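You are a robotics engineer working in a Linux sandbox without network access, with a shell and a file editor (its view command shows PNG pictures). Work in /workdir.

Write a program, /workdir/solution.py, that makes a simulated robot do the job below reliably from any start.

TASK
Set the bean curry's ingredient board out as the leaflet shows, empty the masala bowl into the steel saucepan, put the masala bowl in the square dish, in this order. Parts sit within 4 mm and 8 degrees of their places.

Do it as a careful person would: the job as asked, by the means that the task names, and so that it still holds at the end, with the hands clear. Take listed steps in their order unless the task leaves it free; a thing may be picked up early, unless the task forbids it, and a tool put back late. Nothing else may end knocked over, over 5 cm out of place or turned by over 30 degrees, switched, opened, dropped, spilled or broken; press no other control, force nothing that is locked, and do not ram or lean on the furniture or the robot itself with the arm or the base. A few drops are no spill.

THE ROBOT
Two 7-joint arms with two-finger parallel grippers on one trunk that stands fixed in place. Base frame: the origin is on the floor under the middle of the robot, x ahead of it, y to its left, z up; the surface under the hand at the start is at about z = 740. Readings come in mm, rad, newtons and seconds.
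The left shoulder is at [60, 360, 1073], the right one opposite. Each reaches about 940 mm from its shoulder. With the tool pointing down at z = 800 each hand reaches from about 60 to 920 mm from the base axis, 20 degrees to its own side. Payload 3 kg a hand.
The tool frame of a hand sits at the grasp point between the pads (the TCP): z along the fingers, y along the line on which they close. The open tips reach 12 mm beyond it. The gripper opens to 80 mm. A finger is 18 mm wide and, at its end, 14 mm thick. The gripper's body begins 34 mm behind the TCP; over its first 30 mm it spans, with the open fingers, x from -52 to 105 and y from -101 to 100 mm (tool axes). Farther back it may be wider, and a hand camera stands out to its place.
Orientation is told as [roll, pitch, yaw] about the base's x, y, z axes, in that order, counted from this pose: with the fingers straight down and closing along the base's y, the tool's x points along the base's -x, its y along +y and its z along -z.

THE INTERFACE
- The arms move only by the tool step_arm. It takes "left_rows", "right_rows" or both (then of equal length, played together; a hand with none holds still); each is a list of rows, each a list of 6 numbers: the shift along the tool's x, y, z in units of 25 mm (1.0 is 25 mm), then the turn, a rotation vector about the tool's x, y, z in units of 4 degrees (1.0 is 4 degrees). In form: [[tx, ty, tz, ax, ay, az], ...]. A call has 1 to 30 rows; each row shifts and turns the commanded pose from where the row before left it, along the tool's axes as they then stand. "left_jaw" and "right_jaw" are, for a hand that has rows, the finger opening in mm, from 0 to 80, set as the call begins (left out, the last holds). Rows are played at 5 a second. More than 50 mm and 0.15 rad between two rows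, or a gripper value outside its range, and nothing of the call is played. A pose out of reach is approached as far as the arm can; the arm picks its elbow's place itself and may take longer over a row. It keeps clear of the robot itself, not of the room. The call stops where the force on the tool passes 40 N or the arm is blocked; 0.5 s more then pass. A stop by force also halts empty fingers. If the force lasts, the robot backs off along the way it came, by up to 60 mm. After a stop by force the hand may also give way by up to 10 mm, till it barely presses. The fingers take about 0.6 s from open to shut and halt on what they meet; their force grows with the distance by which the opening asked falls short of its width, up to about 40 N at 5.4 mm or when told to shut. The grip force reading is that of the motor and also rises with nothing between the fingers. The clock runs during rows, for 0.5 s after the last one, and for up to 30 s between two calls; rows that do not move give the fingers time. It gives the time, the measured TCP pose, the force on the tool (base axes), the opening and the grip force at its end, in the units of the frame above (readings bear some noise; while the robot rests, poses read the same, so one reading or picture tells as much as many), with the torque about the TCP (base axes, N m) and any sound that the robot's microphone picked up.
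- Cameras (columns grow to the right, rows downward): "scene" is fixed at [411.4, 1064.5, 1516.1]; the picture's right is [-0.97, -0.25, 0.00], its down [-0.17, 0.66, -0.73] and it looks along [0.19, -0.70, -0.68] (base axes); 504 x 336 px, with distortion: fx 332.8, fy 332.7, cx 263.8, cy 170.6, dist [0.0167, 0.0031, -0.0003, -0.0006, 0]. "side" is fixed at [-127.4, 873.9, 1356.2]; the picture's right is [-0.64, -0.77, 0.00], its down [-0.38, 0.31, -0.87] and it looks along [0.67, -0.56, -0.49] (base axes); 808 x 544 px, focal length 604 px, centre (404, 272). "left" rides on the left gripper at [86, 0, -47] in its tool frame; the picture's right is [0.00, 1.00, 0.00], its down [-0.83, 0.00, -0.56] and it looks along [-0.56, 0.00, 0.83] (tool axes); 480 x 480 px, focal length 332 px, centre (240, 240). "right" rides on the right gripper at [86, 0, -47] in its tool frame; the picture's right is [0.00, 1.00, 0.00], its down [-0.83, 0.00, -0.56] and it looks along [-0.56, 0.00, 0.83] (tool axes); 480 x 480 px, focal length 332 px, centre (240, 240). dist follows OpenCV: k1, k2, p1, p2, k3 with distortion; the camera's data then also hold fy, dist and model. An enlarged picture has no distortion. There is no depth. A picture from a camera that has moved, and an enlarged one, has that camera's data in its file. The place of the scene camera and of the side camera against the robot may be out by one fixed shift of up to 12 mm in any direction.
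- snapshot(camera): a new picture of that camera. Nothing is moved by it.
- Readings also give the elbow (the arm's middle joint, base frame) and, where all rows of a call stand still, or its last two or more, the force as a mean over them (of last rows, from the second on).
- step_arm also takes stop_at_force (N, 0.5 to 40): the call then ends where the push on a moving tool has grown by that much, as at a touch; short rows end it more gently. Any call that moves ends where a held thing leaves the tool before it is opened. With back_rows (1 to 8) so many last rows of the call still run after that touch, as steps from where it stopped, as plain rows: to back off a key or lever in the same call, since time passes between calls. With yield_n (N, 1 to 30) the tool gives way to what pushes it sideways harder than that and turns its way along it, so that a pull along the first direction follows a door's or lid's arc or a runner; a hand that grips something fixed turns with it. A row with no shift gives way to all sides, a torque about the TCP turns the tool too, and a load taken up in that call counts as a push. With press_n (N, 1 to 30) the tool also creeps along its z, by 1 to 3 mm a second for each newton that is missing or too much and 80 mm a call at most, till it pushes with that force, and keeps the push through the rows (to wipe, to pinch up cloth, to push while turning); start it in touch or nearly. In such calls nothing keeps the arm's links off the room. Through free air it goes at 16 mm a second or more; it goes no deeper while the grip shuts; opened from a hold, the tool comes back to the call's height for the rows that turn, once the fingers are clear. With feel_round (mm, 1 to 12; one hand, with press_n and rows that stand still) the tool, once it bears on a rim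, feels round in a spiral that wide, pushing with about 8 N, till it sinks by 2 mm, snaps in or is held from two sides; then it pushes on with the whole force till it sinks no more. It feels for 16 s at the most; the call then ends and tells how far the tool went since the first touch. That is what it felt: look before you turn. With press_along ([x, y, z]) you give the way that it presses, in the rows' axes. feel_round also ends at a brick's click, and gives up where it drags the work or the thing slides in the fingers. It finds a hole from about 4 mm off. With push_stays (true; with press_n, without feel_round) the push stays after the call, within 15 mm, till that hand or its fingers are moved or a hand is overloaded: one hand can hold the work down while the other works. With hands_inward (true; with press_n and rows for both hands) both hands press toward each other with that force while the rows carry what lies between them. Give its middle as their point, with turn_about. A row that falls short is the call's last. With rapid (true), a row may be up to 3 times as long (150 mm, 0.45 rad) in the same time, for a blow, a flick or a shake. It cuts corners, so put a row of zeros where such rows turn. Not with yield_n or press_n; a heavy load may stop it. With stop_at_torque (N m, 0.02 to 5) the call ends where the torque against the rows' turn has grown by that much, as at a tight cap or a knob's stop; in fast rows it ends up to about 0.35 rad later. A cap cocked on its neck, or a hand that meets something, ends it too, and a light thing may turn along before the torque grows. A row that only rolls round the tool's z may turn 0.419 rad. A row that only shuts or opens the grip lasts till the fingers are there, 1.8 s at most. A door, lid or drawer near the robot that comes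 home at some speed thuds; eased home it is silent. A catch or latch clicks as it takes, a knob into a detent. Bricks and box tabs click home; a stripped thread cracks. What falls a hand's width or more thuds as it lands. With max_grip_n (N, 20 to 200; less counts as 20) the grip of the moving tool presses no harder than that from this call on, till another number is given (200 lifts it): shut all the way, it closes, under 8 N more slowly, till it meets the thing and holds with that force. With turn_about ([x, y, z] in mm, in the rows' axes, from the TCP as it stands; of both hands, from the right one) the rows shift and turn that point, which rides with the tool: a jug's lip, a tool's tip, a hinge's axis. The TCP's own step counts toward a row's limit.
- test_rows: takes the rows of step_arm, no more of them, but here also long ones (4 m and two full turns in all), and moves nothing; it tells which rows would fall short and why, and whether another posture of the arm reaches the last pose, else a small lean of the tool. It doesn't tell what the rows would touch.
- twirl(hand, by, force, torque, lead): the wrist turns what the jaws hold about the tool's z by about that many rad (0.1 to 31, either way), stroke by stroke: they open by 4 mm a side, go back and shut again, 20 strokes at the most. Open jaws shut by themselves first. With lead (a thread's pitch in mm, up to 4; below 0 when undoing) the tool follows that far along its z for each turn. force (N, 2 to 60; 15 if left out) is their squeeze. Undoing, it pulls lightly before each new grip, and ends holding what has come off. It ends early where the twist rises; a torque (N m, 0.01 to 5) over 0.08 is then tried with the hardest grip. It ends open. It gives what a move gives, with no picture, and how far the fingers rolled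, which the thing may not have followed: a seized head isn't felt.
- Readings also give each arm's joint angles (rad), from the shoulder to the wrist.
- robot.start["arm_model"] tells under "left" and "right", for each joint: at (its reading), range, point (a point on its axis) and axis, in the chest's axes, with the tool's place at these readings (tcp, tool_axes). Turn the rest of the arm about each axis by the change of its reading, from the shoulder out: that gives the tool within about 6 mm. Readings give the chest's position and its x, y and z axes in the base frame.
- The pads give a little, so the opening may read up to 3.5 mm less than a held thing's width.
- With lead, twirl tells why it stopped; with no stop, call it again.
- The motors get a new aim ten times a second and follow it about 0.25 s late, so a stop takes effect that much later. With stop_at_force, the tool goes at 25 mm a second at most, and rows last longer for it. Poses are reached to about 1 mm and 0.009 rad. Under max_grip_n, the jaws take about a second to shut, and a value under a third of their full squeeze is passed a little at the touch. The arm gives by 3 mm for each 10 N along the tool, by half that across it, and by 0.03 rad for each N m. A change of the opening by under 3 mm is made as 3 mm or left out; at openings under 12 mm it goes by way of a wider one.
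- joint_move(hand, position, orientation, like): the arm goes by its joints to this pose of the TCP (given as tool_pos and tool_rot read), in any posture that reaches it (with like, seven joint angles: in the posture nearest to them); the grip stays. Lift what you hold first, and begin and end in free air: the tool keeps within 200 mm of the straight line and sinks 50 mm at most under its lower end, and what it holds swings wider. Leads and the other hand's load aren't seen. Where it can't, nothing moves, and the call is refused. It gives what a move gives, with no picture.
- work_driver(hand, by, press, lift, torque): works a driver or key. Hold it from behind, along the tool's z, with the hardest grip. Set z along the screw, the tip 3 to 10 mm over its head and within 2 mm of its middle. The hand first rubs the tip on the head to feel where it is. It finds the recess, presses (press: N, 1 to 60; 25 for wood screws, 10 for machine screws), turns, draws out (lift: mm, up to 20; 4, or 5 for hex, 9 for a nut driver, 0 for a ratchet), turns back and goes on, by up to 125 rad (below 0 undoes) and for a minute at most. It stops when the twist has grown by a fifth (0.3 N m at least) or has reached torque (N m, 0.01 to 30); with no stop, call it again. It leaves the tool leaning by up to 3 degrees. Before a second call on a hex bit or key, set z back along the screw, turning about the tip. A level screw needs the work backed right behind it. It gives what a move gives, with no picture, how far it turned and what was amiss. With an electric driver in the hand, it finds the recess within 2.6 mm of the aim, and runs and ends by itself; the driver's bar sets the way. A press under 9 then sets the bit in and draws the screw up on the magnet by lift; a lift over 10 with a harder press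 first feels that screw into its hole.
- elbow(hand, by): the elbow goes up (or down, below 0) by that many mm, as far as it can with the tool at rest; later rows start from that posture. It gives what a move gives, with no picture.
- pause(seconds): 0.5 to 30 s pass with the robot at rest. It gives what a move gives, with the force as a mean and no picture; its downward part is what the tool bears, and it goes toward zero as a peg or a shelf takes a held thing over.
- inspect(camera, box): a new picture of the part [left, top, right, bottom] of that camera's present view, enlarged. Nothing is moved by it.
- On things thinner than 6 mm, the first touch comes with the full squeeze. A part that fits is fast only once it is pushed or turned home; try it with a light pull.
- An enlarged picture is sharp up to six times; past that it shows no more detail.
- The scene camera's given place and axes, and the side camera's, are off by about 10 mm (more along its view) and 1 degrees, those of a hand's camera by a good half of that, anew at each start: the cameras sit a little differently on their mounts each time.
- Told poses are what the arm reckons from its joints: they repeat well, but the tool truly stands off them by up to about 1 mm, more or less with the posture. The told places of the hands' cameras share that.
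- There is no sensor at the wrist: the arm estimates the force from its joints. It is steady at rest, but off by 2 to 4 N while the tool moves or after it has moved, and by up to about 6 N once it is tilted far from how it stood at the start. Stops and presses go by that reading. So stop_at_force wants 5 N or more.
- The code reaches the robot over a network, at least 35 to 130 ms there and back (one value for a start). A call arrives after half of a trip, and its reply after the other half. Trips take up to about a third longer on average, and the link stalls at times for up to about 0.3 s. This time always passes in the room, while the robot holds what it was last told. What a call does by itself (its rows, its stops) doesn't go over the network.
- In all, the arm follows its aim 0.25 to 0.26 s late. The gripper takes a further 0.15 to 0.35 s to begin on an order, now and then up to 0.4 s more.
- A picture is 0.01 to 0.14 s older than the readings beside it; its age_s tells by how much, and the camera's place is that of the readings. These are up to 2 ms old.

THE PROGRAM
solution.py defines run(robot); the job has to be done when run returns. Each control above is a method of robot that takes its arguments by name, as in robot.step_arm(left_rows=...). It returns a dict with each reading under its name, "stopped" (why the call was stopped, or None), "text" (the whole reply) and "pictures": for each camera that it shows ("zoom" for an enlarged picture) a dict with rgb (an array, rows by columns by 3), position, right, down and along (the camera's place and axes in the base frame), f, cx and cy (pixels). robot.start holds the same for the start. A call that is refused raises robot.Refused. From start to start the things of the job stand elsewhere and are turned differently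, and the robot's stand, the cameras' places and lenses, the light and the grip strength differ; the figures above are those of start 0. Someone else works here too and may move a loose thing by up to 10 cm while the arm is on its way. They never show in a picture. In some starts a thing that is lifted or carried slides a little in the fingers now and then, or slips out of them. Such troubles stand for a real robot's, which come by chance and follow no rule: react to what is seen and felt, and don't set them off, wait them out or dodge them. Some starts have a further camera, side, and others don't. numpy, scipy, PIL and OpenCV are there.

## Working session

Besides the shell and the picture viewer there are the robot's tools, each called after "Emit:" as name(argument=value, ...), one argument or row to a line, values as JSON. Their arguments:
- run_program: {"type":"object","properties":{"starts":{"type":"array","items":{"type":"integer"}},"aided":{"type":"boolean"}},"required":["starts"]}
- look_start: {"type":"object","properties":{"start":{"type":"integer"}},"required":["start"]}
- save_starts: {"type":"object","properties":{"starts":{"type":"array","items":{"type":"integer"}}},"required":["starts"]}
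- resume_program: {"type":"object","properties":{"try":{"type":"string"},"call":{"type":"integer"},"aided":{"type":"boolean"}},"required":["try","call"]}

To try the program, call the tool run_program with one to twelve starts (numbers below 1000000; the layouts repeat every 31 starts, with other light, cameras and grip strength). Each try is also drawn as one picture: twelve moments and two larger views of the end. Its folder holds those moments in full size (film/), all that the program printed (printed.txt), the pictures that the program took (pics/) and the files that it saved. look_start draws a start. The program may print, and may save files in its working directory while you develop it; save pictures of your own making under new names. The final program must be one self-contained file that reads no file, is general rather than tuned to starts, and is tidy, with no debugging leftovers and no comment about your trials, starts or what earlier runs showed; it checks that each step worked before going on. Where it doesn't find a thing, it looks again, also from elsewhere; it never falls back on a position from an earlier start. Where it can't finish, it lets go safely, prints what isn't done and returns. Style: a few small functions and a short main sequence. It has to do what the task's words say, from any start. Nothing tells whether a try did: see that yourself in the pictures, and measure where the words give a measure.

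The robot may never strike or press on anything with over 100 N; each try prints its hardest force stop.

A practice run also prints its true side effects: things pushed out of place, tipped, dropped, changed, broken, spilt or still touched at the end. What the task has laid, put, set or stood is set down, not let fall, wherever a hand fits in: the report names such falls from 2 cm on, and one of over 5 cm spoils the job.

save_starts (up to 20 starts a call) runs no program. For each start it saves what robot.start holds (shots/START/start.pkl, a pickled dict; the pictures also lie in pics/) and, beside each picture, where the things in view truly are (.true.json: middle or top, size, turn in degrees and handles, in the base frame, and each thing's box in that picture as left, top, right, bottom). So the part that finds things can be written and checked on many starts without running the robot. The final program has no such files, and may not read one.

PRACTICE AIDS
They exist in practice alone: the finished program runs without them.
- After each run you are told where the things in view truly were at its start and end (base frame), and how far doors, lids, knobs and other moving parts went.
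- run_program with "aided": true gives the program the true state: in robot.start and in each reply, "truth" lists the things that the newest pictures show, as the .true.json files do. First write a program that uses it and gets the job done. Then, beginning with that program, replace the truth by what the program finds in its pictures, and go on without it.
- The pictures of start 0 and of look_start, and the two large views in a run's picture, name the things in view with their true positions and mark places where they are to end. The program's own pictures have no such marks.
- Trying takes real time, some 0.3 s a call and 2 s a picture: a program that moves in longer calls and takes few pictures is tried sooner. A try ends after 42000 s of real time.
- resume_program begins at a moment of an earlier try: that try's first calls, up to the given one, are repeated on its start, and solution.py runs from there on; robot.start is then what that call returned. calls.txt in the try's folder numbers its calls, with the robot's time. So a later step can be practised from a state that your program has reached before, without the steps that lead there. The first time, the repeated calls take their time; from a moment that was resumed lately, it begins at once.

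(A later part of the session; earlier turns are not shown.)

```bash
cd /workdir && cat p6_task.py
```

```text
# ---------------------------------------------------------------- the job

SURVEY = {'left': [(420, 170, 1150, 0, 0), (680, 200, 1130, 0, 12), (680, 520, 1130, 0, 12), (420, 560, 1150, 0, 0)],
          'right': [(420, -80, 1150, 0, 0), (680, -110, 1130, 0, 12), (680, -400, 1130, 0, 12),
                    (420, -400, 1150, 0, 0)]}
FAR_LOOKS = ((35, 340, 34), (-125, 340, 15))         # turn of the wrist, distance and lean
NEAR_LOOKS = ((-125, 215, 5), (-45, 215, 5), (35, 215, 5), (120, 215, 5))
TRIES = 6
PLAY = 2.6                                           # a thing that is farther off may rest on its pocket's rim
DRIFT = {'spoon': 5, 'dish': 8, 'bowl': 9, 'pan': 16}    # more than this between two looks: it was moved
AWKWARD = 42                                         # a move that costs more is made by way of a free spot


class Cook:
    """What is known of the table, and the steps of the job."""

    def __init__(self, robot):
        self.arms = {hand: Arm(robot, hand) for hand in SHOULDER}
        self.arm = self.arms['right']
        self.world, self.views = {}, {}
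        self.seated, self.face_down, self.emptied = [], None, False
        self.load = self.hold = self.width = self.origin = None
        self.plan, self.failed = (None, None), []

    # Getting about

    def park(self):
        """Take the empty hand aside, and its arm back to a plain posture."""
        try:
            self.travel(PARK[self.arm.hand], 80)
        except Trouble:
            self.arm.rise(200)
        if self.arm.wound_up():
            self.arm.unwind()

    def use(self, hand):
        """Go on with this hand; the other one waits aside."""
        if self.arm.hand != hand or self.arm.wound_up():
            self.park()
            self.arm = self.arms[hand]

    def bias(self, hand, holds):
        """A cost for changing hands, and for holds like those that have failed in this step."""
        again = [abs(wrapped(holds[:, 3] - hold[3])) < 35 for other, hold in self.failed if other == hand]
        return 3 * (hand != self.arm.hand) + 6 * sum(again)

    def load_points(self, hand_pose):
        """The hull of what is carried, with the hand at this pose."""
        lean = np.r_[0, 0, 0, self.hold[3:]]
        return placed((body(self.load) - self.hold[:3]) @ axes(lean), hand_pose)

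    def hull(self):
        hand = hand_points(self.arm.read('opening') if self.load else 80)
        return np.vstack([hand, self.load_points(np.zeros(5))]) if self.load else hand

    def travel(self, pose, jaw=None):
        arm, world = self.arm, without(self.world, self.load)
        ways = routes(arm.hand, arm.pose(), unwound(arm.hand, pose), self.hull(), world)
        way = next(filter(arm.reaches, ways), None)
        if way is None:
            arm.stuck = True
            raise Trouble(f'there is no way for the {arm.hand} arm')
        arm.move(way, jaw)
        if self.load:
            self.check_grip()

    # Looking

    def survey(self, missed=None):
        """Look over the whole table with both hands and find everything that is not yet set out."""
        for hand in ('left', 'right'):
            self.use(hand)
            self.views[hand] = []
            for pose in SURVEY[hand]:
                self.travel(pose, 80)
                self.views[hand].append(self.arm.look())
        if 'board' not in self.world:
            self.calibrate()
        self.find_leaflet()
        self.world.update(find_all(self.all_views(), self.world, self.known(), missed))
        for view in self.all_views():                          # what is set out will leave bare table behind
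            view.tint *= view.without({name: self.world[name] for name in PLACES}, 12).free

    def known(self):
        """The things that are no longer sought by their colours."""
        return self.seated + ['bowl'] * self.emptied

    def all_views(self):
        return [view.correct(self.arms[hand].flaws) for hand in self.views for view in self.views[hand]]

    def find_leaflet(self):
        self.world['leaflet'] = find_large('leaflet', self.all_views(), ANYWHERE['leaflet'])

    def calibrate(self):
        """Measure the board, and by it each arm's flaws."""
        self.find_leaflet()                                    # to keep clear of it
        board = find_large('board', self.all_views(), ANYWHERE['board'])
        for hand in ('right', 'left'):
            self.use(hand)
            out, views = board[:2] - SHOULDER[hand][:2], list(self.views[hand])
            target = np.r_[board[:2] - out * max(0, 1 - 620 / np.linalg.norm(out)), TABLE + BOARD_TOP]
            middle = np.degrees(np.arctan2(out[1], out[0])) + WRIST_MIDDLE[hand]
            for turn, distance, lean in FAR_LOOKS + NEAR_LOOKS:
                yaw = middle + turn * np.sign(WRIST_MIDDLE[hand])
                self.travel(look_pose(hand, target, self.world, distance, yaw, lean, 1 / 8)[0])
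                views.append(self.arm.look())
            far = views[:-len(NEAR_LOOKS)]
            fits = [fit_board(far, board + [0, 0, 0, flip, 0], WIDE_WINDOWS, WITH_MOUNT) for flip in (0, 180)]
            board, flaws, _ = max(fits, key=lambda fit: fit[2])
            board, flaws, support = fit_board(views, board, WINDOWS, WITH_MOUNT, flaws)
            if support < .97:
                board, flaws, support = fit_board(views, board, WINDOWS, WITH_JOINTS, flaws)
            self.arm.flaws = flaws
            if support < .6:
                raise Trouble('the board was not made out')
        self.world['board'] = board

    def measure_board(self, views):
        """Follow the board, which slides easily; gives whether its edges were found."""
        views = [view.without(without(self.world, self.load)) for view in views]
        free = SIDEWAYS if self.load == 'spoon' else FLAT      # the slot is then seen end-on
        for windows in (WINDOWS, WIDE_WINDOWS):
            board, _, support = fit_board(views, self.world['board'], windows, free)
            if support > .55:
                self.move_board(board)
                return True

    def move_board(self, board):
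        self.world['board'] = board
        self.world.update({name: place_of(name, board) for name in self.seated})

    def find_board_again(self):
        """Look at the whole board from high up, after it was not where it had been."""
        old, views = self.world['board'], []
        for turn in (-50, 50):
            yaw = self.arm.pose()[3] + turn
            self.travel(look_pose(self.arm.hand, old[:3], self.world, 420, yaw, 15, 1 / 8)[0], 80)
            views.append(self.look())
        steps = range(-105, 106, 15)
        guess = find_large('board', views, old + grid(steps, steps, [0], range(-30, 31, 10), [0]))
        for board in (guess, old):
            self.move_board(board)
            if self.measure_board(views):
                return

    def look(self):
        """A picture from the working hand, less what it holds."""
        view = self.arm.look()
        if self.load:
            view.hide(self.load_points(self.arm.pose()).reshape(-1, 16, 3))
        return view

    def sight(self, name, view):
        return (sight_glass if name == 'bowl' and self.emptied else sight)(name, view, self.world)

    def look_at(self, name, lean, turn):
        """One close look from above; gives the thing's pose, or None."""
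        target = shifted(self.world[name], z=90 if name == 'pan' else 30)[:3]
        looks = {hand: look_pose(hand, target, self.world, 240, arm.pose()[3] + turn, lean,
                                 1 / 10 if turn else 1 / 60)
                 for hand, arm in self.arms.items()}
        hand = min(looks, key=lambda hand: looks[hand][1] + 3 * (hand != self.arm.hand))
        if looks[hand][1] > BLOCKED:
            return None
        self.use(hand)
        self.travel(looks[hand][0], 80)
        view = self.arm.look()
        pose = self.sight(name, view)
        if pose is not None and name == 'jug' and not pose[4]:
            pose, margin = jug_turn(self.arm.zoom(view, shifted(pose, z=60)[:3], 65), pose)
            pose = pose if margin > .25 else None
        if pose is not None and name == 'spoon' and not over_board(pose, self.world['board']):
            rim = rim_light(self.arm.zoom(view, shifted(pose, 91, z=10)[:3], 45), pose)
            self.face_down = name if rim < .03 else None
        self.follow_neighbours(name, view)
        if pose is not None:
            self.world[name] = pose
            if over_board(pose, self.world['board']):
                self.measure_board([view])
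            if np.linalg.norm(shifted(pose, z=30)[:2] - target[:2]) < 30:
                return pose

    def follow_neighbours(self, name, view):
        """Note where other things in full view have gone, if they are no longer at their places."""
        for other in self.world.keys() & SOLID.keys() - {name, *self.known()}:
            if view.shows(view.project(placed(body(other), self.world[other]))).all():
                if find(other, [view], self.world, near(self.world[other], 20))[1] < .2:
                    pose = self.sight(other, view)
                    self.world[other] = self.world[other] if pose is None else pose

    def locate(self, name):
        """The thing's exact pose: look where it was, then from other sides, then over the whole table."""
        for _ in range(2):
            for lean, turn in ((34, 0), (25, 90), (15, -180)):
                pose = self.look_at(name, lean, turn)
                if pose is not None:
                    return pose
            self.survey(name)
        raise Trouble(f'could not find the {name}')

    def confirm(self, name):
        """Measure the thing once more from where the hand is; it must not have been moved."""
        old, view = self.world[name], self.look()
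        new = best_fit(name, view, self.world, [old], .05)[0] if old[4] else self.sight(name, view)
        if new is None or new[4] != old[4] or np.linalg.norm((new - old)[:2]) > (20 if old[4] else DRIFT.get(name, 7)):
            raise Trouble(f'no longer see the {name} at the same place')
        trust = 1
        if name == 'spoon':                                    # it is now seen end-on
            trust = 0 if over_board(old, self.world['board']) else .5
        self.world[name] = old + np.clip(trust * (new - old), -2.5, 2.5) * [1, 1, 0, 0, 0]

    # Handling

    def check_grip(self):
        if self.arm.read('grip_force') < 8 or abs(self.arm.read('opening') - self.width) > 5.5:
            raise Trouble(f'the hand does not hold the {self.load}')

    def pick(self, name, hand, hold):
        def grasp():
            return unwound(hand, holding(grasp_level(name, self.world[name], self.world), hold))

        self.plan = hand, hold
        self.use(hand)
        self.travel(raised(grasp(), 70), approach_opening(name, self.world[name]))
        if name != self.face_down:
            self.confirm(name)
        self.arm.move(line(self.arm.pose(), raised(grasp(), 55)))
        self.arm.follow(line(self.arm.pose(), grasp()), stop_at_force=6)
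        fallen = self.world[name][4] > 0
        if np.linalg.norm((self.arm.pose() - grasp())[:3]) > (13 if fallen else 4):
            raise Trouble(f'the hand did not get down round the {name}')
        self.arm.set_jaw(GRIP[name][1] - (14 if fallen else 8))
        self.load, self.origin = name, self.world[name]
        self.width = self.arm.read('opening') if fallen else GRIP[name][1]
        self.hold = hold_of(self.origin, self.arm.pose())
        self.check_grip()
        self.arm.rise(45)
        self.check_grip()

    def spin(self, goal):
        return best_spin(self.load, goal, self.arm.hand, self.hold, self.arm.pose()[3], self.world)

    def hand_over(self, pose, height=0):
        return unwound(self.arm.hand, raised(holding(grasp_level(self.load, pose, self.world), self.hold), height))

    def lower(self, pose):
        """Lower the load to this pose by touch; gives how much too high it stays."""
        target = self.hand_over(pose)
        self.arm.move(line(self.arm.pose(), raised(target, 14), 10))
        self.arm.follow(line(self.arm.pose(), raised(target, 0 if self.load == 'spoon' else -5), 3), stop_at_force=5)
        self.check_grip()
        return self.arm.pose()[2] - target[2]

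    def release(self, pose):
        self.arm.set_jaw(self.arm.read('opening') + 10)
        self.world[self.load], self.load = pose, None
        self.arm.rise(70)

    def set_down(self, pose):
        self.travel(self.hand_over(pose, 25))
        self.lower(pose)
        self.release(pose)

    def seat(self):
        """Put the load into its pocket, easing it in if it lands on the rim."""
        def place():
            return place_of(self.load, self.world['board']) + spin

        views, spin = [], self.spin(place_of(self.load, self.world['board']))
        aside = -40 * (self.load == 'spoon')         # the spoon would hide its slot
        for height in (80, 22):
            self.travel(self.hand_over(shifted(place(), y=aside), height))
            views.append(self.look())
            if not self.measure_board(views):
                raise BoardMoved('the board is no longer where it was')
        seat_level = self.hand_over(place())[2]
        if self.lower(place()) > 3.5 and self.load != 'spoon':
            self.arm.press_down()
            if self.arm.pose()[2] > seat_level + 3.5:
                self.arm.press_down(feel_round=4)
            if self.arm.pose()[2] > seat_level + 3.5:
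                raise Trouble(f'could not get the {self.load} into the pocket')
        self.release(place())

    def let_go(self):
        """Put back what is held, or else open the hand, and get clear."""
        if self.load and self.arm.read('grip_force') > 8:
            try:
                self.arm.rise(20)
                return self.set_down(self.origin)
            except Trouble:
                pose = self.arm.pose()
                self.arm.follow(line(pose, raised(pose, TABLE - pose[2]), 5), stop_at_force=5)
        if self.load:
            self.world[self.load][:2] = self.load_points(self.arm.pose()).mean(0)[:2]
            self.arm.set_jaw(self.width + 16)
            self.load = None
        self.arm.rise(70)

    def pass_on(self):
        """Let the other hand take the spoon from the far side, which turns it over."""
        giver, taker, hold = self.arm, self.arms[OTHER[self.arm.hand]], passed_on(self.hold)
        self.travel(meeting(giver.hand, self.hold))
        self.arm, self.load = taker, None
        try:
            self.travel(shifted(meeting(taker.hand, hold), z=70), 40)
            taker.move(line(taker.pose(), meeting(taker.hand, hold)), stop_at_force=8)
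            taker.set_jaw(GRIP['spoon'][1] - 8)
        finally:
            holder, self.arm = (taker, giver) if taker.read('grip_force') > 8 else (giver, taker)
            self.arm.set_jaw(40)
            self.arm.follow(line(self.arm.pose(), shifted(self.arm.pose(), z=70)))
            self.park()
            self.arm, self.load = holder, 'spoon'
        if holder is giver:
            raise Trouble('the other hand did not get hold of the spoon')
        self.hold = hold

    def shift(self, name, goal, later, pouring=False):
        """Stand the thing upright on a free spot from which it can go to the goal when the table is as told."""
        spot, (_, hand, hold) = plan_detour(name, goal, self.all_views(), self.world, later, self.bias,
                                            pouring, name == self.face_down)
        self.pick(name, hand, hold)
        if name == self.face_down:
            self.pass_on()
        self.origin = spot + self.spin(spot)
        self.set_down(self.origin)
        self.locate(name)

    def fetch(self, name, goal, pouring=False):
        """Take the thing so that it can go to the goal, by way of a free spot if need be."""
        for limit in (AWKWARD, BLOCKED, BLOCKED, BLOCKED):
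            pose = self.world[name]
            cost, hand, hold = next(plan_moves(name, pose, [goal], self.world, self.bias, pouring))
            level = not (self.face_down if name == 'spoon' else pose[4] or over_board(pose, self.world['board']))
            if cost < limit and level:
                return self.pick(name, hand, hold)
            self.shift(name, goal, self.world, pouring)
        raise Trouble(f'could not bring the {name} within reach')

    def pour(self):
        """Tip the bowl over the pan, empty it and turn it upright again."""
        arm = self.arm
        for sweep in plan_pour(arm.hand, self.hull(), without(self.world, 'bowl'))[:10]:
            entry = within_reach(arm.hand, np.linspace(sweep[0] - [0, 0, 0, 0, 45], sweep[0], 10))
            self.travel(entry[0])
            if arm.reaches(np.vstack([entry, sweep])):
                break
        else:
            raise Trouble('there is no way to tip the bowl over the pan')
        arm.move(entry)
        try:
            self.confirm('pan')
            arm.move(sweep)
            self.shake_out(sweep[-1])
        finally:
            if arm.read('grip_force') > 8:
                arm.move(np.vstack([line(arm.pose(), sweep[0]), entry[::-1]]))

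    def shake_out(self, pose):
        """Shake the tipped bowl until nothing is seen in it; in the end a crumb may stay."""
        for limit in (.001, .001, .015):
            self.arm.move(shaking(pose))
            self.check_grip()
            if masala_share(self.arm.look(), self.load_points(self.arm.pose())) < limit:
                self.emptied = True
                return
        raise Trouble('the masala sticks in the bowl')

    # The steps

    def is_set(self, name):
        off = self.world[name] - place_of(name, self.world['board'])
        limit = PLAY if len(self.failed) < TRIES / 2 else 3.2
        return np.linalg.norm(off[:2]) < limit and not off[4] and (name not in POINTING or abs(wrapped(off[3])) < 5)

    def clear_the_way(self):
        """Bring nearer now whatever the things set out before it would put out of reach."""
        later = dict(self.world)
        for name in PLACES:
            goal = place_of(name, self.world['board'])
            if ease(name, later) > max(AWKWARD / 2, ease(name, self.world) + 5):
                self.locate(name)
                self.shift(name, goal, later)
            later[name] = goal

    def set_out(self, name):
        self.locate(name)
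        if not self.is_set(name):
            self.fetch(name, place_of(name, self.world['board']))
            self.seat()
            self.locate(name)
        if not self.is_set(name):
            raise Trouble(f'did not get the {name} to the right place')
        self.seated.append(name)

    def bowl_place(self):
        return np.r_[self.world['dish'][:2], TABLE + DISH_FLOOR, 0, 0]

    def empty_bowl(self):
        for name in ('pan', 'dish', 'bowl'):
            self.locate(name)
        self.fetch('bowl', self.bowl_place(), pouring=True)
        self.pour()

    def bowl_in_dish(self):
        return np.linalg.norm((self.locate('bowl') - self.bowl_place())[:2]) < 8

    def put_bowl_in_dish(self):
        if not self.load:
            if self.bowl_in_dish():
                return
            self.locate('dish')
            self.fetch('bowl', self.bowl_place())
        spin = self.spin(self.bowl_place())
        self.travel(self.hand_over(self.bowl_place() + spin, 75))
        self.confirm('dish')
        if abs(self.lower(self.bowl_place() + spin)) > 6:
            raise Trouble('the bowl did not come down on the dish')
        self.release(self.bowl_place() + spin)
        if not self.bowl_in_dish():
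            raise Trouble('the bowl is not in the dish')

    def persist(self, step, *args):
        """Try a step until it works, letting go after each trouble; gives whether it did."""
        self.failed, last = [], None
        for _ in range(TRIES):
            try:
                if isinstance(last, BoardMoved):
                    self.find_board_again()
                step(*args)
                return True
            except (Trouble, self.arm.robot.Refused) as trouble:
                print(f'Trouble: {trouble}')
                self.failed.append(self.plan)
                self.let_go()
                last = trouble
        return False


def run(robot):
    cook = Cook(robot)
    steps = [('look over the table', cook.survey), ('clear the way', cook.clear_the_way)]
    steps += [(f'set out the {name}', cook.set_out, name) for name in PLACES]
    steps += [('empty the masala bowl', cook.empty_bowl), ('put the bowl in the dish', cook.put_bowl_in_dish)]
    while steps and cook.persist(*steps[0][1:]):
        steps.pop(0)
    cook.persist(cook.park)
    print('Not done: ' + ', '.join(step[0] for step in steps) if steps else 'Done.')
```

```bash
cd /workdir && cat p1_head.py p2_models.py
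```

```text
"""Set out the curry's ingredient board, empty the masala into the pan, put its bowl in the dish.

Units are mm and degrees in the base frame. A pose is [x, y, z, yaw, lean]: a turn about the
vertical, then a tilt about the turned y axis. A thing's pose is that of the middle of its foot.
"""
import copy

import cv2
import numpy as np
from scipy.optimize import least_squares
from scipy.spatial import ConvexHull
from scipy.spatial.transform import Rotation

RNG = np.random.default_rng(0)
TABLE = 740.0


class Trouble(Exception):
    """A step did not work."""


class BoardMoved(Trouble):
    """The board has to be found again."""


# ---------------------------------------------------------------- geometry

def axes(poses):
    """Rotation matrices of one or many poses."""
    return Rotation.from_euler('ZY', np.asarray(poses, float)[..., 3:5], degrees=True).as_matrix()


def placed(points, poses):
    """Points (n, 3) of a thing's own frame, in the base frame at each of the poses."""
    poses = np.asarray(poses, float)
    return np.asarray(points, float) @ np.swapaxes(axes(poses), -1, -2) + poses[..., None, :3]


def shifted(pose, x=0.0, y=0.0, z=0.0):
    """The pose, moved along its own axes."""
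    return np.r_[placed([[x, y, z]], pose)[0], pose[3:]]


def raised(poses, by):
    return np.asarray(poses, float) + [0, 0, by, 0, 0]


def wrapped(angle):
    return (angle + 180) % 360 - 180


def without(world, name):
    return {other: pose for other, pose in world.items() if other != name}


def grid(*ranges):
    return np.stack(np.meshgrid(*ranges, indexing='ij'), -1).reshape(-1, len(ranges)).astype(float)


def ring(radius, z, count=8, x=0, y=0, start=0):
    a = np.radians(start) + np.linspace(0, 2 * np.pi, count, endpoint=False)
    return np.c_[x + radius * np.cos(a), y + radius * np.sin(a), np.full(count, float(z))]


def disc(radius, z, x=0):
    return np.vstack([ring(radius, z, 7, x), ring(radius / 2, z, 3, x)])


def wall(radius, low, high):
    return np.vstack([ring(radius, low), ring(radius, high, start=22)])


def frame(a, b, z):
    return np.vstack([grid(np.linspace(-a, a, 5) * .85, [-b, b], [z]),
                      grid([-a, a], np.linspace(-b, b, 4) * .85, [z])])


def sheet(across, up):
    """Points on the face of the leaning leaflet."""
    return grid(across, up) @ [[1, 0, 0], [0, .574, .819]]


def hoop(radius, z, count=36, x=0, y=0):
    """Short strokes (n, 2, 3) round a circle."""
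    return np.stack([ring(radius, z, count, x, y), ring(radius, z, count, x, y, .5)], 1)


def spoon_rim(radius):
    return hoop(radius, 11.5) * [1.37, 1, 1] + [91.2, 0, 0]


def strokes(corners, step=6):
    """Short strokes (n, 2, 3) along a chain of lines."""
    out = []
    for a, b in zip(np.array(corners[:-1], float), np.array(corners[1:], float)):
        length = np.linalg.norm(b - a)
        middles = np.linspace(a, b, 2 * max(1, int(length / step)) + 1)[1::2]
        out += [(p, p + .2 * (b - a) / length) for p in middles]
    return np.array(out)


def oblong(a, b, corner, z, step):
    """Strokes along the straight sides of a rectangle with round corners, clockwise."""
    u, v = a - corner, b - corner
    sides = [(-u, b, u, b), (a, v, a, -v), (u, -b, -u, -b), (-a, -v, -a, v)]
    return np.vstack([strokes([(x0, y0, z), (x1, y1, z)], step) for x0, y0, x1, y1 in sides])


# ---------------------------------------------------------------- the things

# The leaflet's order, and each place on the board.
PLACES = {'pepper': (-47, 84), 'oil': (-129, 84), 'jug': (119, 84), 'salt': (31, 84),
          'butter beans': (-43, -4), 'chickpeas': (-129, -4), 'chilli': (129, -4),
          'baked beans': (43, -4), 'spoon': (.5, -86)}
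POTS = ('butter beans', 'chickpeas', 'baked beans')
POINTING = ('jug', 'spoon')                         # their turn on the board matters
BOARD_TOP, POCKET_FLOOR, DISH_FLOOR = 18, 11, 4
POCKET_RADIUS = {'pepper': 21.5, 'oil': 21, 'jug': 26, 'salt': 20.5, 'chilli': 25.4,
                 **dict.fromkeys(POTS, 26.4)}

# Height of the grasp over the foot, and the width there.
GRIP = {'pepper': (86, 39), 'oil': (100, 21), 'jug': (58, 54), 'salt': (47, 37), 'chilli': (24, 55),
        'bowl': (27, 57), 'spoon': (14.5, 13), **dict.fromkeys(POTS, (37, 56))}

# Room that a thing takes up, as upright cylinders (x, radius, height).
SOLID = {'pepper': [(0, 20.5, 103), (0, 6, 111)], 'oil': [(0, 20, 76), (0, 15, 86), (0, 11, 114)],
         'jug': [(0, 28, 75), (34, 6, 68), (42, 6, 68), (-27, 6, 75)], 'salt': [(0, 19.5, 72)],
         'chilli': [(0, 28, 30)], 'bowl': [(0, 29, 35)], 'dish': [(0, 60, 12)],
         'spoon': [(x, 7, 14) for x in range(-113, 70, 14)] + [(85, 21, 14), (99, 21, 14)],
         'pan': [(0, 84, 112)] + [(x, 15, 125) for x in range(90, 215, 20)],
         **dict.fromkeys(POTS, [(0, 29, 50)])}

# Outlines of round things, as cones (radius and height below, radius and height above, rim shows).
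CONES = {'pepper': [(19.8, 0, 19.5, 26, 0), (16, 46, 19, 70, 0), (19, 82, 18.7, 94, 1), (4, 105, 3.5, 110, 1)],
         'oil': [(20, 2, 19.8, 30, 0), (18, 34, 18, 62, 1), (10, 99.5, 9.9, 113.5, 1)],
         'jug': [(25, 1.5, 27.7, 74, 1), (21.8, 4, 24, 57, 1)],
         'salt': [(19.5, 2, 19.2, 36, 0), (15.3, 43, 15.5, 44, 0), (15.8, 50.5, 14, 69, 1)],
         'chilli': [(23.8, 1, 27.5, 29.5, 1), (24.6, 29, 24.6, 29, 1)],
         'bowl': [(23, 1, 29, 35, 1), (21, 7, 21, 7, 1)],
         'pan': [(77, 90, 77, 90, 1)],
         **dict.fromkeys(POTS, [(24.7, 1, 28.9, 49, 1), (25.8, 49, 25.8, 49, 1)])}
SLOT = [(-122.5, -94.2), (57, -94.2), (57, -109), (122.5, -109), (122.5, -63), (57, -63), (57, -77.8),
        (-122.5, -77.8), (-122.5, -94.2)]
EDGES = {'board': np.vstack([hoop(r, BOARD_TOP, 36, *PLACES[n]) for n, r in POCKET_RADIUS.items()]
                            + [strokes([(*p, BOARD_TOP) for p in SLOT]), oblong(180, 122, 15, BOARD_TOP, 9)]),
         'spoon': np.vstack([strokes([(63, 5.6, 7), (-40, 6.8, 7), (-120.7, 6.8, 7), (-120.7, -6.8, 7),
                                      (-40, -6.8, 7), (63, -5.6, 7)], 8), spoon_rim(21)]),
         'dish': np.vstack([oblong(49.5, 49.5, 22, 11, 5), oblong(46, 46, 22, 11.5, 5)])}
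JUG_HANDLE = strokes([(29, 3.4, 66), (45, 3.4, 64), (46.5, 0, 62), (45, -3.4, 64), (29, -3.4, 66)], 1.5)

# Colours are log(red / green), log(blue / green) and log(brightness), less those of the table.
# A patch is seen from above ('top'), from the side that it faces ('wall'), or lacks the colour ('not').
GREEN, WOOD, WHITE, STEEL = (0, 0, -.1), (.41, -.24, .15), (.18, .1, .2), (.17, .12, -.6)


def pot_patches(outside, beans):
    return [(wall(27, 15, 40), outside, 'wall'), (disc(16, 42), beans, 'top'), (ring(40, 50), beans, 'not')]


PATCHES = {
    'pepper': [(wall(19, 12, 55), (.25, -.06, -1.06), 'wall'), (ring(14, 97), (.33, .02, -.85), 'top'),
               (ring(34, 90), (.25, -.02, -1), 'not')],
    'oil': [(wall(18, 15, 42), (.25, -.47, -.34), 'wall'), (disc(13, 62), (.32, -.65, -.05), 'top'),
            (disc(6, 114), (.41, -.16, .06), 'top'), (ring(30, 62), (.35, -.6, -.15), 'not')],
    'jug': [(wall(22, 15, 45), (.42, -.02, -.46), 'wall'), (disc(18, 58), (.78, -.12, -.25), 'top'),
            (ring(38, 58), (.6, -.1, -.3), 'not')],
    'salt': [(wall(18, 12, 36), (.18, .06, -.09), 'wall'), (disc(10, 70), (.19, .17, .3), 'top'),
             (ring(32, 60), WHITE, 'not')],
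    'butter beans': pot_patches((-.08, .27, -.58), (.34, -.19, .14)),
    'chickpeas': pot_patches((.27, -.42, -.37), (.46, -.69, -.09)),
    'baked beans': pot_patches((.12, .07, -.09), (.57, -.23, -.09)),
    'chilli': [(wall(26, 8, 22), (-.04, -.04, -.45), 'wall'), (disc(15, 22), (.62, -.12, -.75), 'top'),
               (ring(25.5, 30, 12), (.14, .08, -.05), 'top'), (ring(40, 30), (.5, -.1, -.6), 'not')],
    'spoon': [(disc(14, 8, 92), WOOD, 'top'), (grid(range(-110, 60, 20), [0], [10]), WOOD, 'top'),
              (np.vstack([grid(range(-110, 60, 40), [-16, 16], [7]), grid([-130, 130], [0], [7]),
                          grid([92], [-29, 29], [7])]), WOOD, 'not')],
    'bowl': [(disc(15, 10), (.63, -.32, -.73), 'top'), (ring(30, 10, 12), (.03, .02, -.12), 'top')],
    'dish': [(disc(34, 4), (.19, .16, .43), 'top'), (ring(70, 0, 12), GREEN, 'top')],
    'pan': [(disc(35, 16), (.22, -.14, .3), 'top'), (ring(72, 90, 12), STEEL, 'top'),
            (ring(100, 100, 12), STEEL, 'not'), (grid(range(120, 200, 12), [0], [100]), (.15, .12, -1.1), 'top')],
    'board': [(frame(170, 114, 18), WOOD, 'top'), (frame(192, 134, 18), WOOD, 'not')],
    'leaflet': [(sheet(np.linspace(-200, 200, 11), [5, 22]), WHITE, 'top'),
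                (sheet([-203, 203], range(20, 200, 30)), WHITE, 'top'),
                (grid(np.linspace(-200, 200, 11), [-12], [0]), GREEN, 'top'),
                (sheet([-225, 225], [5, 30, 60]), GREEN, 'top')],
}

# Where the search for a large thing begins.
ANYWHERE = {'board': grid(range(400, 850, 22), range(-300, 450, 22), [TABLE], range(-180, 0, 15), [0]),
            'leaflet': grid(range(650, 1150, 14), range(-300, 600, 25), [TABLE], range(-114, -60, 8), [0])}

# For long things: the patches of a round part that is sought first, and its place along the thing.
MARKS = {'spoon': ([(disc(14, 8), WOOD, 'top'), (ring(32, 7), WOOD, 'not')], 92), 'pan': (PATCHES['pan'][:3], 0)}
SEARCH_ORDER = ('dish', 'pan', 'spoon', 'oil', 'jug', 'bowl', 'chickpeas', 'baked beans', 'butter beans',
                'chilli', 'salt', 'pepper')          # those that are hardest to mistake come first
LEEWAY = {'spoon': (10, 3), 'dish': (14, 45), 'pan': (22, 0)}      # shift and turn that colours leave open
COLOURED_LENGTH = {'pepper': 100, 'oil': 61, 'jug': 57, 'salt': 48, 'chilli': 30, 'bowl': 30,
                   **dict.fromkeys(POTS, 50)}
ROUND = tuple(COLOURED_LENGTH)                       # these can be stood up again if they fall over
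SIDE_COLOUR = {'bowl': (.26, .09, -.2), 'chilli': (-.17, -.17, -.22)}
LEAST_SHARPNESS = {'bowl': .4, 'jug': .55, 'pan': .5, 'spoon': 1.05}


def side_patches(name):
    """The patches of a thing that lies on its side, where more light falls on its wall."""
    radius, length = SOLID[name][0][1], COLOURED_LENGTH[name]
    colour = SIDE_COLOUR.get(name, np.multiply(PATCHES[name][0][1], [1.2, 1.2, 1]) + [.02, .04, .38])
    along, across = np.linspace(8, length - 6, 5), np.array([-.5, 0, .5]) * radius
    back = grid([-.75 * radius], across, along)
    around = np.vstack([grid([0], [-radius - 8, radius + 8], along), grid([-.5 * radius], across, [-14, length + 14])])
    return [(back, colour, 'top'), (around, colour, 'not'), (back, GREEN, 'not')]


def place_of(name, board):
    return shifted(board, *PLACES[name], POCKET_FLOOR)


def body(name, margin=0):
    """Points on a thing's hull in its own frame, sixteen for each of its convex parts."""
    if name == 'leaflet':
        face = sheet([-215 - margin, 215 + margin], np.linspace(-margin, 330, 4))
        return np.vstack([face, face * [1, 1, 0]])
    return np.vstack([ring(r + margin, z, x=x) for x, r, top in SOLID[name] for z in (0, top)])


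def over_board(poses, board):
    return (abs((poses[..., :3] - board[:3]) @ axes(board))[..., :2] < [180, 122]).all(-1)


def resting(name, poses, world):
    """The poses at the height of what lies under them; a fallen thing lies on its wall."""
    poses = np.array(poses, float)
    spine = placed(grid([0], [0], np.linspace(0, SOLID[name][0][2], 4)), poses)
    floor = BOARD_TOP * over_board(spine, world['board']).mean(-1)
    if name in PLACES:
        off = np.linalg.norm((poses - place_of(name, world['board']))[..., :2], axis=-1)
        floor = np.where(off < 8, POCKET_FLOOR, floor)
    if name == 'bowl' and 'dish' in world:
        floor = np.where(np.linalg.norm((poses - world['dish'])[..., :2], axis=-1) < 25, DISH_FLOOR, floor)
    poses[..., 2] = TABLE + floor
    if poses[..., 4].any():
        r0, z0, r1, z1, _ = CONES[name][0]
        poses[..., 2], poses[..., 4] = TABLE + floor + r0, np.degrees(np.arctan2(z1 - z0, r1 - r0))
    return poses
```

```bash
cd /workdir && cat p4_plan.py p5_arm.py
```

```text
# ---------------------------------------------------------------- planning

SHOULDER = {'left': np.array([60.0, 360, 1073]), 'right': np.array([60.0, -360, 1073])}
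OTHER = {'left': 'right', 'right': 'left'}
WRIST_MIDDLE = {'left': -45, 'right': 45}            # middle of the wrist's turn, against the arm's heading
LEANS = (0, -10, 10, -20, 20, -28, 28, -36, 36, -45, 45)
LYING_LEANS = (-30, -45, -60, 60, -75, 75, -90, 90, -105, 105, -120, 120, 135, 150)
POURING_LEAN = -35                                   # the hand leans back, so it need not turn far to pour
POURING_ROLL = 125
FINGER_POINTS = 36
BLOCKED = 1000                                       # the cost of what can't be done


def hand_points(opening):
    """Points on the hand's hull in the frame of its pose (z up the hand), the fingers first."""
    fingers = [(x, side * (opening / 2 + y), z) for side in (-1, 1) for x in (-9, 0, 9)
               for y, z in ((0, -12), (14, -12), (0, 6), (14, 6), (20, 15), (26, 24))]
    palm = [(x, y, z) for y in np.linspace(-102, 102, 17)
            for x, z in ((0, 34), (-19, 34), (19, 34), (-25, 62), (25, 62), (-30, 100), (30, 100))]
    mounts = [(x, y, z) for y in (-14, 0, 14)
              for x, z in ((52, 45), (35, 45), (52, 83), (-94, 50), (-108, 72), (-72, 62), (-50, 80))]
    return np.vstack([fingers, palm, mounts, ring(48, 110, 12), ring(55, 160, 12), ring(70, 210, 12)])


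def gap(points, world):
    """Distance of points (..., 3) from the nearest thing; room above a thing counts extra."""
    least = np.full(points.shape[:-1], 1e3)
    for name, pose in world.items():
        x, y, z = np.moveaxis((points - pose[:3]) @ axes(pose), -1, 0)
        if name == 'board':
            parts = [(abs(x) - 180, abs(y) - 122, 3 * (z - BOARD_TOP))]
        elif name == 'leaflet':
            parts = [(abs(x) - 215, z - 268, .57 * z - .82 * y - 4)]
        else:
            parts = [(np.hypot(x - at, y) - radius, 2 * (z - top), -z) for at, radius, top in SOLID[name]
                     if not (at and pose[4])]
        for a, b, c in parts:
            least = np.minimum(least, np.maximum(np.maximum(a, b), c))
    return least


def unwound(hand, poses):
    """The poses, with the yaw counted as the wrist can take it."""
    poses = np.array(poses, float)
    out = poses[..., :2] - SHOULDER[hand][:2]
    middle = np.degrees(np.arctan2(out[..., 1], out[..., 0])) + WRIST_MIDDLE[hand]
    poses[..., 3] = middle + wrapped(poses[..., 3] - middle)
    return poses


def posture(hand, poses):
    """Distance from shoulder to wrist, the wrist's roll against the arm's heading, and its bend."""
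    x, y, z = np.moveaxis(axes(poses), -1, 0)
    arm = poses[:, :3] + 207 * z - SHOULDER[hand]
    out = arm - z * (arm * z).sum(1, keepdims=True)
    out /= np.linalg.norm(out, axis=1, keepdims=True)
    span = np.linalg.norm(arm - 88 * out, axis=1)
    roll = np.degrees(np.arctan2(-(out * y).sum(1), (out * x).sum(1))) * np.sign(WRIST_MIDDLE[hand])
    bend = np.arccos(-(arm * z).sum(1) / span) - np.arccos(np.minimum((span ** 2 + 47600) / (786 * span), 1))
    return span, 45 + wrapped(roll - 45), np.degrees(bend) - 12


def strain(hand, poses):
    """A cost for awkward poses, for those out of reach, and for those where the other arm waits."""
    span, roll, bend = posture(hand, poses)
    cost = sum(np.maximum(excess, 0) for excess in
               ((span - 640) / 8, (320 - span) / 10, (abs(roll - 45) - 110) / 8, (10 - bend) / 2))
    across = placed([[0, 0, 150]], poses)[:, 0, 1] * -np.sign(SHOULDER[hand][1])
    return cost + BLOCKED * ((span > 712) | (span < 255) | (abs(roll - 45) > 150) | (across > 240))


def within_reach(hand, poses):
    """The poses, drawn toward the shoulder or away from it as far as the arm needs."""
    poses = np.array(poses, float)
    for _ in range(3):
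        span, out = posture(hand, poses)[0], poses[:, :2] - SHOULDER[hand][:2]
        poses[:, :2] += out * ((np.clip(span, 260, 705) - span) / np.linalg.norm(out, axis=1))[:, None]
    return poses


def line(start, end, step=30, turn=7):
    """Poses from start (left out) to end, at most a step and a turn apart."""
    change = np.asarray(end) - start
    count = int(np.ceil(max(1, np.linalg.norm(change[:3]) / step, np.linalg.norm(change[3:]) / turn)))
    return np.linspace(start, end, count + 1)[1:]


def chain(corners, step=30, turn=7):
    return np.vstack([line(a, b, step, turn) for a, b in zip(corners, corners[1:])])


def routes(hand, start, end, hull, world):
    """Ways up, across and down that clear everything: the plain one, then higher ones or with the tool upright."""
    low, high = sorted((start[2], end[2]))
    for least, upright in ((high, False), (high + 100, False), (low, True), (high + 100, True)):
        for z in np.arange(min(least, 1200), 1250, 10):
            over = [raised(pose, max(z - pose[2], 0)) for pose in (start, end)]
            over[1:1] = [pose * [1, 1, 1, 1, 0] for pose in over] * upright
            across = within_reach(hand, np.vstack([over[0], chain(over, 20, 6)]))
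            points = placed(hull, across)
            if gap(points, world).min() > 24 and points[..., 2].min() > TABLE + 20:
                break
        yield chain(np.vstack([start, across, end]))


def look_pose(hand, target, world, distance, yaw, lean, yaw_weight):
    """A free pose with the camera on the target, near this yaw and lean; and its cost."""
    poses = grid([0], [0], [0], range(0, 360, 15), (34, 25, 15, 5, -5, -15))
    poses[:, :3] = target - placed([CAMERA + distance * CAMERA_AXES[:, 2]], poses)[:, 0]
    poses = unwound(hand, poses)
    cost = strain(hand, poses) + abs(poses[:, 4] - lean) / 6 + abs(poses[:, 3] - yaw) * yaw_weight
    cost += BLOCKED * (gap(placed(hand_points(80), poses), world).min(1) < 20)
    return poses[cost.argmin()], cost.min()


def holding(pose, holds):
    """The hand's poses for a thing at this pose; a hold is the hand's pose in the upright thing's frame."""
    holds = np.asarray(holds, float)
    lean = holds[..., 4:] + pose[4] * np.sign(np.cos(np.radians(holds[..., 3:4])))
    return np.concatenate([pose[:3] + holds[..., :3] @ axes(pose).T, pose[3] + holds[..., 3:4], lean], -1)


def in_line(holds):
    """A lying thing that is taken at a slant is turned into line by the closing jaws."""
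    return holds + (np.round(holds / 180) * 180 - holds) * [0, 0, 0, 1, 0]


def hold_of(pose, hand_pose):
    """The hold after the jaws have shut, which draws the thing to the middle between them."""
    turn, offset, closing = hand_pose[3] - pose[3], hand_pose[:3] - pose[:3], axes(hand_pose)[:, 1]
    lean = hand_pose[4] - pose[4] * np.sign(np.cos(np.radians(turn)))
    hold = np.r_[(offset - closing * (offset @ closing)) @ axes(pose), turn, lean]
    return in_line(hold) if pose[4] else hold


def approach_opening(name, pose):
    return min(80, 2 * SOLID[name][0][1] + 24 if pose[4] else GRIP[name][1] + 16)


def all_holds(name, pose, pouring=False):
    """Ways to hold a thing, as an array (kinds, ways, 5); the fingers clear its foot, the palm its rim."""
    leans = LYING_LEANS if pose[4] else [POURING_LEAN] if pouring else LEANS
    heights = np.linspace(GRIP[name][0], 15, 3 if pose[4] else 1)
    spots, turns = (range(-90, 51, 10), (0, 180)) if name == 'spoon' else ([0], range(0, 360, 10))
    holds = np.array([grid(spots, [0], [z], turns, [lean]) for lean in leans for z in heights])
    lean = np.radians(abs(holds[..., 4]))
    holds[..., 2] = np.maximum(holds[..., 2] + np.minimum(10 * lean, 8) * (name == 'jug'),
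                               12 * np.cos(lean) + 9 * np.sin(lean) + 2.5)
    return holds


def passed_on(holds):
    """The holds with which the other hand takes the spoon over."""
    return holds + np.where(holds[..., :1] < -20, 65, -65) * [1, 0, 0, 0, 0]


def grasp_level(name, pose, world):
    """The pose that the hand aims for: the fingers fit neither into the spoon's slot nor far under a fallen thing."""
    if name == 'spoon' and over_board(pose, world['board']):
        return raised(pose, TABLE + BOARD_TOP - pose[2])
    return raised(pose, 3 * bool(pose[4]))


def hold_costs(name, pose, holds, world, opening):
    """For each hand, the cost of each hold on the thing at this pose, with the jaws that far open."""
    poses = holding(grasp_level(name, pose, world), holds).reshape(-1, 5)
    slant = abs(np.sin(np.radians(holds[..., 3].ravel()))) * bool(pose[4])
    cost = abs(poses[:, 4]) / 8 + 20 * slant + RNG.random(len(poses))
    cost += BLOCKED * ((abs(poses[:, 4]) > 62) | (slant > .7))
    if name == 'spoon':
        blind = (holds[..., 3].ravel() > 90) & over_board(pose, world['board'])   # its bowl before the camera
        cost += abs(holds[..., 0].ravel() - 20) / 15 + BLOCKED * blind
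    tried = poses[cost < BLOCKED]
    points = placed(hand_points(opening), tried)
    room = np.minimum(gap(points, without(world, name)).min(1), 2 * (points[:, FINGER_POINTS:, 2].min(1) - TABLE - 3))
    own = gap(placed(hand_points(approach_opening(name, pose)), tried), {name: pose}).min(1)
    cost[cost < BLOCKED] += np.maximum(16 - room, 0) ** 2 / 8 + BLOCKED * ((room < 4) | (own < 4))
    return {hand: (cost + np.maximum(strain(hand, poses), strain(hand, raised(poses, 130)))).reshape(holds.shape[:2])
            for hand in SHOULDER}


def pick_costs(name, pose, holds, world):
    return hold_costs(name, pose, holds, world, approach_opening(name, pose))


def put_costs(name, pose, holds, world):
    return hold_costs(name, pose, holds, world, GRIP[name][1] + 9)


def ease(name, world):
    """The cost of the easiest hold on the thing where it stands."""
    return np.min([*pick_costs(name, world[name], all_holds(name, world[name]), world).values()])


def plan_moves(name, start, goals, world, bias, pouring=False, passing=False):
    """For each goal, the cheapest (cost, hand, hold) that takes the thing there; a round one may arrive at any turn."""
    hands = sorted(SHOULDER, key=lambda hand: np.linalg.norm(world['pan'][:3] - SHOULDER[hand]))[:2 - pouring]
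    holds = all_holds(name, start, pouring)
    picks = pick_costs(name, start, holds, world)
    least = np.min([*picks.values()], (0, 2))
    kinds = least <= max(least.min(), BLOCKED)
    for goal in goals:
        arriving = passed_on(holds) if passing else in_line(holds) if goal[4] else holds
        puts, plans = put_costs(name, goal, arriving[kinds], world), []
        for hand in hands:
            for ways, pick, put in zip(holds[kinds], picks[hand][kinds], puts[OTHER[hand] if passing else hand]):
                cost = pick + (put if name in POINTING else put.min()) + bias(hand, ways)
                if pouring:
                    cost += abs(posture(hand, holding(start, ways))[1] - POURING_ROLL) / 20
                plans.append((cost.min(), hand, ways[cost.argmin()]))
        yield min(plans, key=lambda plan: plan[0])


def best_spin(name, goal, hand, hold, yaw, world):
    """A turn to add to a round thing's goal, so that the hand has room and need not turn far from this yaw."""
    if name in POINTING or goal[4]:
        return np.zeros(5)
    turns = grid([0], [0], [0], range(0, 360, 10), [0])
    swing = abs(unwound(hand, holding(goal, hold + turns))[:, 3] - yaw)
    return turns[(put_costs(name, goal, hold + turns[None], world)[hand] + swing / 80).argmin()]


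def free_spots(name, views, world, lean):
    """Poses, upright or lying, on bare table with room all round, the nearest first."""
    turns = world['board'][3] + np.arange(0, 360, 90) if name in POINTING or lean else [world[name][3]]
    poses = grid(range(360, 880, 40), range(-500, 700, 40), [TABLE], turns, [0])
    room, foot = (placed(body(name, margin), [0, 0, 0, 0, lean]) for margin in (22, 12))
    poses = poses[gap(placed(room, poses), without(world, name)).min(1) > 10]
    green = [likeness([(point[None], GREEN, 'top')], views, poses) for point in foot * [1, 1, 0]]
    poses = poses[np.min(green, 0) > .3] + [0, 0, 0, 0, lean]
    return resting(name, poses[np.argsort(np.linalg.norm((poses - world[name])[:, :2], axis=1))], world)


def plan_detour(name, goal, views, world, later, bias, pouring, passing):
    """A free spot from which the thing can later go on to its goal, and the plan that takes it there.

    A fallen thing that can't be stood up from where it lies is first laid down where it can.
    """
    for lean in sorted({0, world[name][4]}):
        spots, options = free_spots(name, views, world, lean), []
        for spot, first in zip(spots, plan_moves(name, world[name], spots, world, bias, passing=passing)):
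            if first[0] < BLOCKED:
                onward = np.r_[spot[:2], TABLE, 0, 0] if lean else goal
                total = first[0] + next(plan_moves(name, spot, [onward], later, bias, pouring and not lean))[0]
                options += [(total, spot, first)] * bool(total < BLOCKED)
            if len(options) == 12:
                break
        if options:
            return min(options, key=lambda option: option[0])[1:]
    raise Trouble(f'there is no way to bring the {name} to the goal')


def meeting(hand, hold):
    """The hand's pose where the spoon, standing on end, is passed from hand to hand."""
    side, along = np.sign(SHOULDER[hand][1]), hold[0] * np.cos(np.radians(hold[3]))
    return np.array([520, side * (hold[2] - 7), 1060 + along, -90 * side, hold[4] - 90])


def shaking(pose):
    """Quick strokes to and fro, then from side to side, which frees what clings at the rim."""
    return np.array([shifted(pose, *np.multiply(stroke, way)) for stroke in ((12, 0, 8), (0, 15, 0))
                     for way in [1, -1] * 5 + [0]])


def plan_pour(hand, hull, world):
    """Sweeps over the pan that tip the bowl from too little to pour to well past level, the best first."""
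    options, out = [], world['pan'][:2] - SHOULDER[hand][:2]
    for roll, height in grid(range(95, 160, 10), range(165, 200, 10)):
        yaw = np.degrees(np.arctan2(out[1], out[0])) + roll * np.sign(WRIST_MIDDLE[hand])
        start = shifted(np.r_[world['pan'][:3], yaw, 0], -15, 0, height) + [0, 0, 0, 0, POURING_LEAN + 45]
        sweep = np.vstack([start, line(start, start + [0, 0, 30, 0, 95], turn=3)])
        room = gap(placed(hull, np.vstack([sweep, shaking(sweep[-1])])), world).min()
        span = posture(hand, sweep)[0].max()
        cost = abs(roll - POURING_ROLL) / 10 + height / 10 + max(22 - room, 0) / 3 + max(span - 680, 0) / 5
        options += [(cost, sweep)] * bool(room > 12)
    return [sweep for _, sweep in sorted(options, key=lambda option: option[0])]

# ---------------------------------------------------------------- moving

PARK = {'left': np.array([400.0, 500, 1150, 0, 0]), 'right': np.array([400.0, -480, 1150, 0, 0])}
PLAIN_POSTURE = [0, -.6, 0, 2.4, 0, 1.4, 0]
TOOL = np.array([-1, 1, -1])                         # the tool's axes against those of the hand's pose


class Arm:
    """One arm, moved by poses, with its camera."""

    def __init__(self, robot, hand):
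        self.robot, self.hand, self.reply = robot, hand, robot.start
        self.flaws, self.green, self.yaw, self.stuck = FLAWLESS, None, None, False

    def read(self, key):
        return self.reply[f'{self.hand}_{key}']

    def joints(self):
        """A point on each joint's axis and the axes' directions, as an array (2, 7, 3)."""
        model = self.robot.start['arm_model'][self.hand]
        places, ways = np.add(model['point'], self.robot.start['chest position']), np.array(model['axis'], float)
        for i, angle in enumerate(np.subtract(self.read('joint angles'), model['at'])):
            turn = Rotation.from_rotvec(angle * ways[i])
            places[i:], ways[i:] = places[i] + turn.apply(places[i:] - places[i]), turn.apply(ways[i:])
        return np.array([places, ways])

    def tool(self):
        """The hand's true place and axes."""
        shift, twist = deflection(self.joints(), self.flaws, self.read('tool_pos'))
        return self.read('tool_pos') + shift, (twist * Rotation.from_euler('xyz', self.read('tool_rot'))).as_matrix()

    def pose(self):
        place, turn = self.tool()
        yaw = np.degrees(np.arctan2(-turn[0, 1], turn[1, 1]))
        pose = unwound(self.hand, [*place, yaw, np.degrees(np.arctan2(-turn[2, 0], turn[2, 2]))])
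        if self.yaw is not None:
            pose[3] = self.yaw + wrapped(yaw - self.yaw)
        return pose

    def play(self, rows, jaw=None, **options):
        if jaw is not None:
            options[f'{self.hand}_jaw'] = float(np.clip(jaw, 0, 80))
        self.reply = self.robot.step_arm(**{f'{self.hand}_rows': np.asarray(rows).tolist()}, **options)
        return self.reply['stopped']

    def rows(self, poses):
        place, turn = self.tool()
        places, turns = np.vstack([place, poses[:, :3]]), np.concatenate([turn[None], axes(poses)]) * TOOL
        steps = Rotation.from_matrix(np.swapaxes(turns[:-1], 1, 2) @ turns[1:]).as_rotvec(degrees=True)
        return np.c_[np.einsum('nij,ni->nj', turns[:-1], np.diff(places, axis=0)) / 25, steps / 4]

    def reaches(self, poses):
        rows = self.rows(poses[np.unique(np.linspace(0, len(poses) - 1, 30).round().astype(int))])
        return 'every row is in reach' in self.robot.test_rows(**{f'{self.hand}_rows': rows.tolist()})['text']

    def follow(self, poses, jaw=None, **options):
        """Go through the poses; gives the reason if that was stopped."""
        rows = self.rows(poses)
        for i in range(0, len(rows), 30):
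            stopped = self.play(rows[i:i + 30], jaw, **options)
            left = np.linalg.norm((poses - self.pose())[i:i + 30, :3], axis=1)
            self.yaw = poses[i + left.argmin() if stopped else i + len(left) - 1, 3]
            if stopped or left[-1] > 8:
                self.stuck |= not stopped
                return stopped or 'out of reach'

    def move(self, poses, jaw=None, **options):
        stopped = self.follow(poses, jaw, **options)
        if stopped:
            raise Trouble(f'the {self.hand} arm did not get there ({stopped})')

    def rise(self, by):
        pose = self.pose()
        self.follow(line(pose, raised(pose, by), 18))

    def wound_up(self):
        """Whether the arm has got stuck, or the joints that swing its upper part have turned far."""
        return self.stuck or abs(np.array(self.read('joint angles'))[[0, 2]]).max() > 1.6

    def unwind(self):
        self.stuck, self.yaw = False, None
        self.reply = self.robot.joint_move(hand=self.hand, position=PARK[self.hand][:3].tolist(),
                                           orientation=[0, 0, 0], like=PLAIN_POSTURE)

    def set_jaw(self, opening):
        if self.play(np.zeros((4, 6)), opening):
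            self.play(np.zeros((4, 6)), opening)

    def press_down(self, **options):
        self.play(np.zeros((8, 6)), press_n=6, press_along=(-self.tool()[1][2] * TOOL).tolist(), **options)

    def rest(self, seconds=.5):
        self.reply = self.robot.pause(seconds=seconds)

    def look(self):
        self.rest()
        picture = self.robot.snapshot(camera=self.hand)['pictures'][self.hand]
        view = View(picture, self.read('opening'), self.joints(), self.flaws, self.green)
        self.green = view.green
        return view

    def zoom(self, view, point, radius):
        """An enlarged picture of what lies round this point of the present view."""
        middle, half = view.project(point), view.focal * radius / np.linalg.norm(point - view.position)
        box = np.clip(np.r_[middle - half, middle + half], 0, len(view.free))
        picture = self.robot.inspect(camera=self.hand, box=box.tolist())['pictures']['zoom']
        return View(picture, self.read('opening'), self.joints(), self.flaws, self.green)
```

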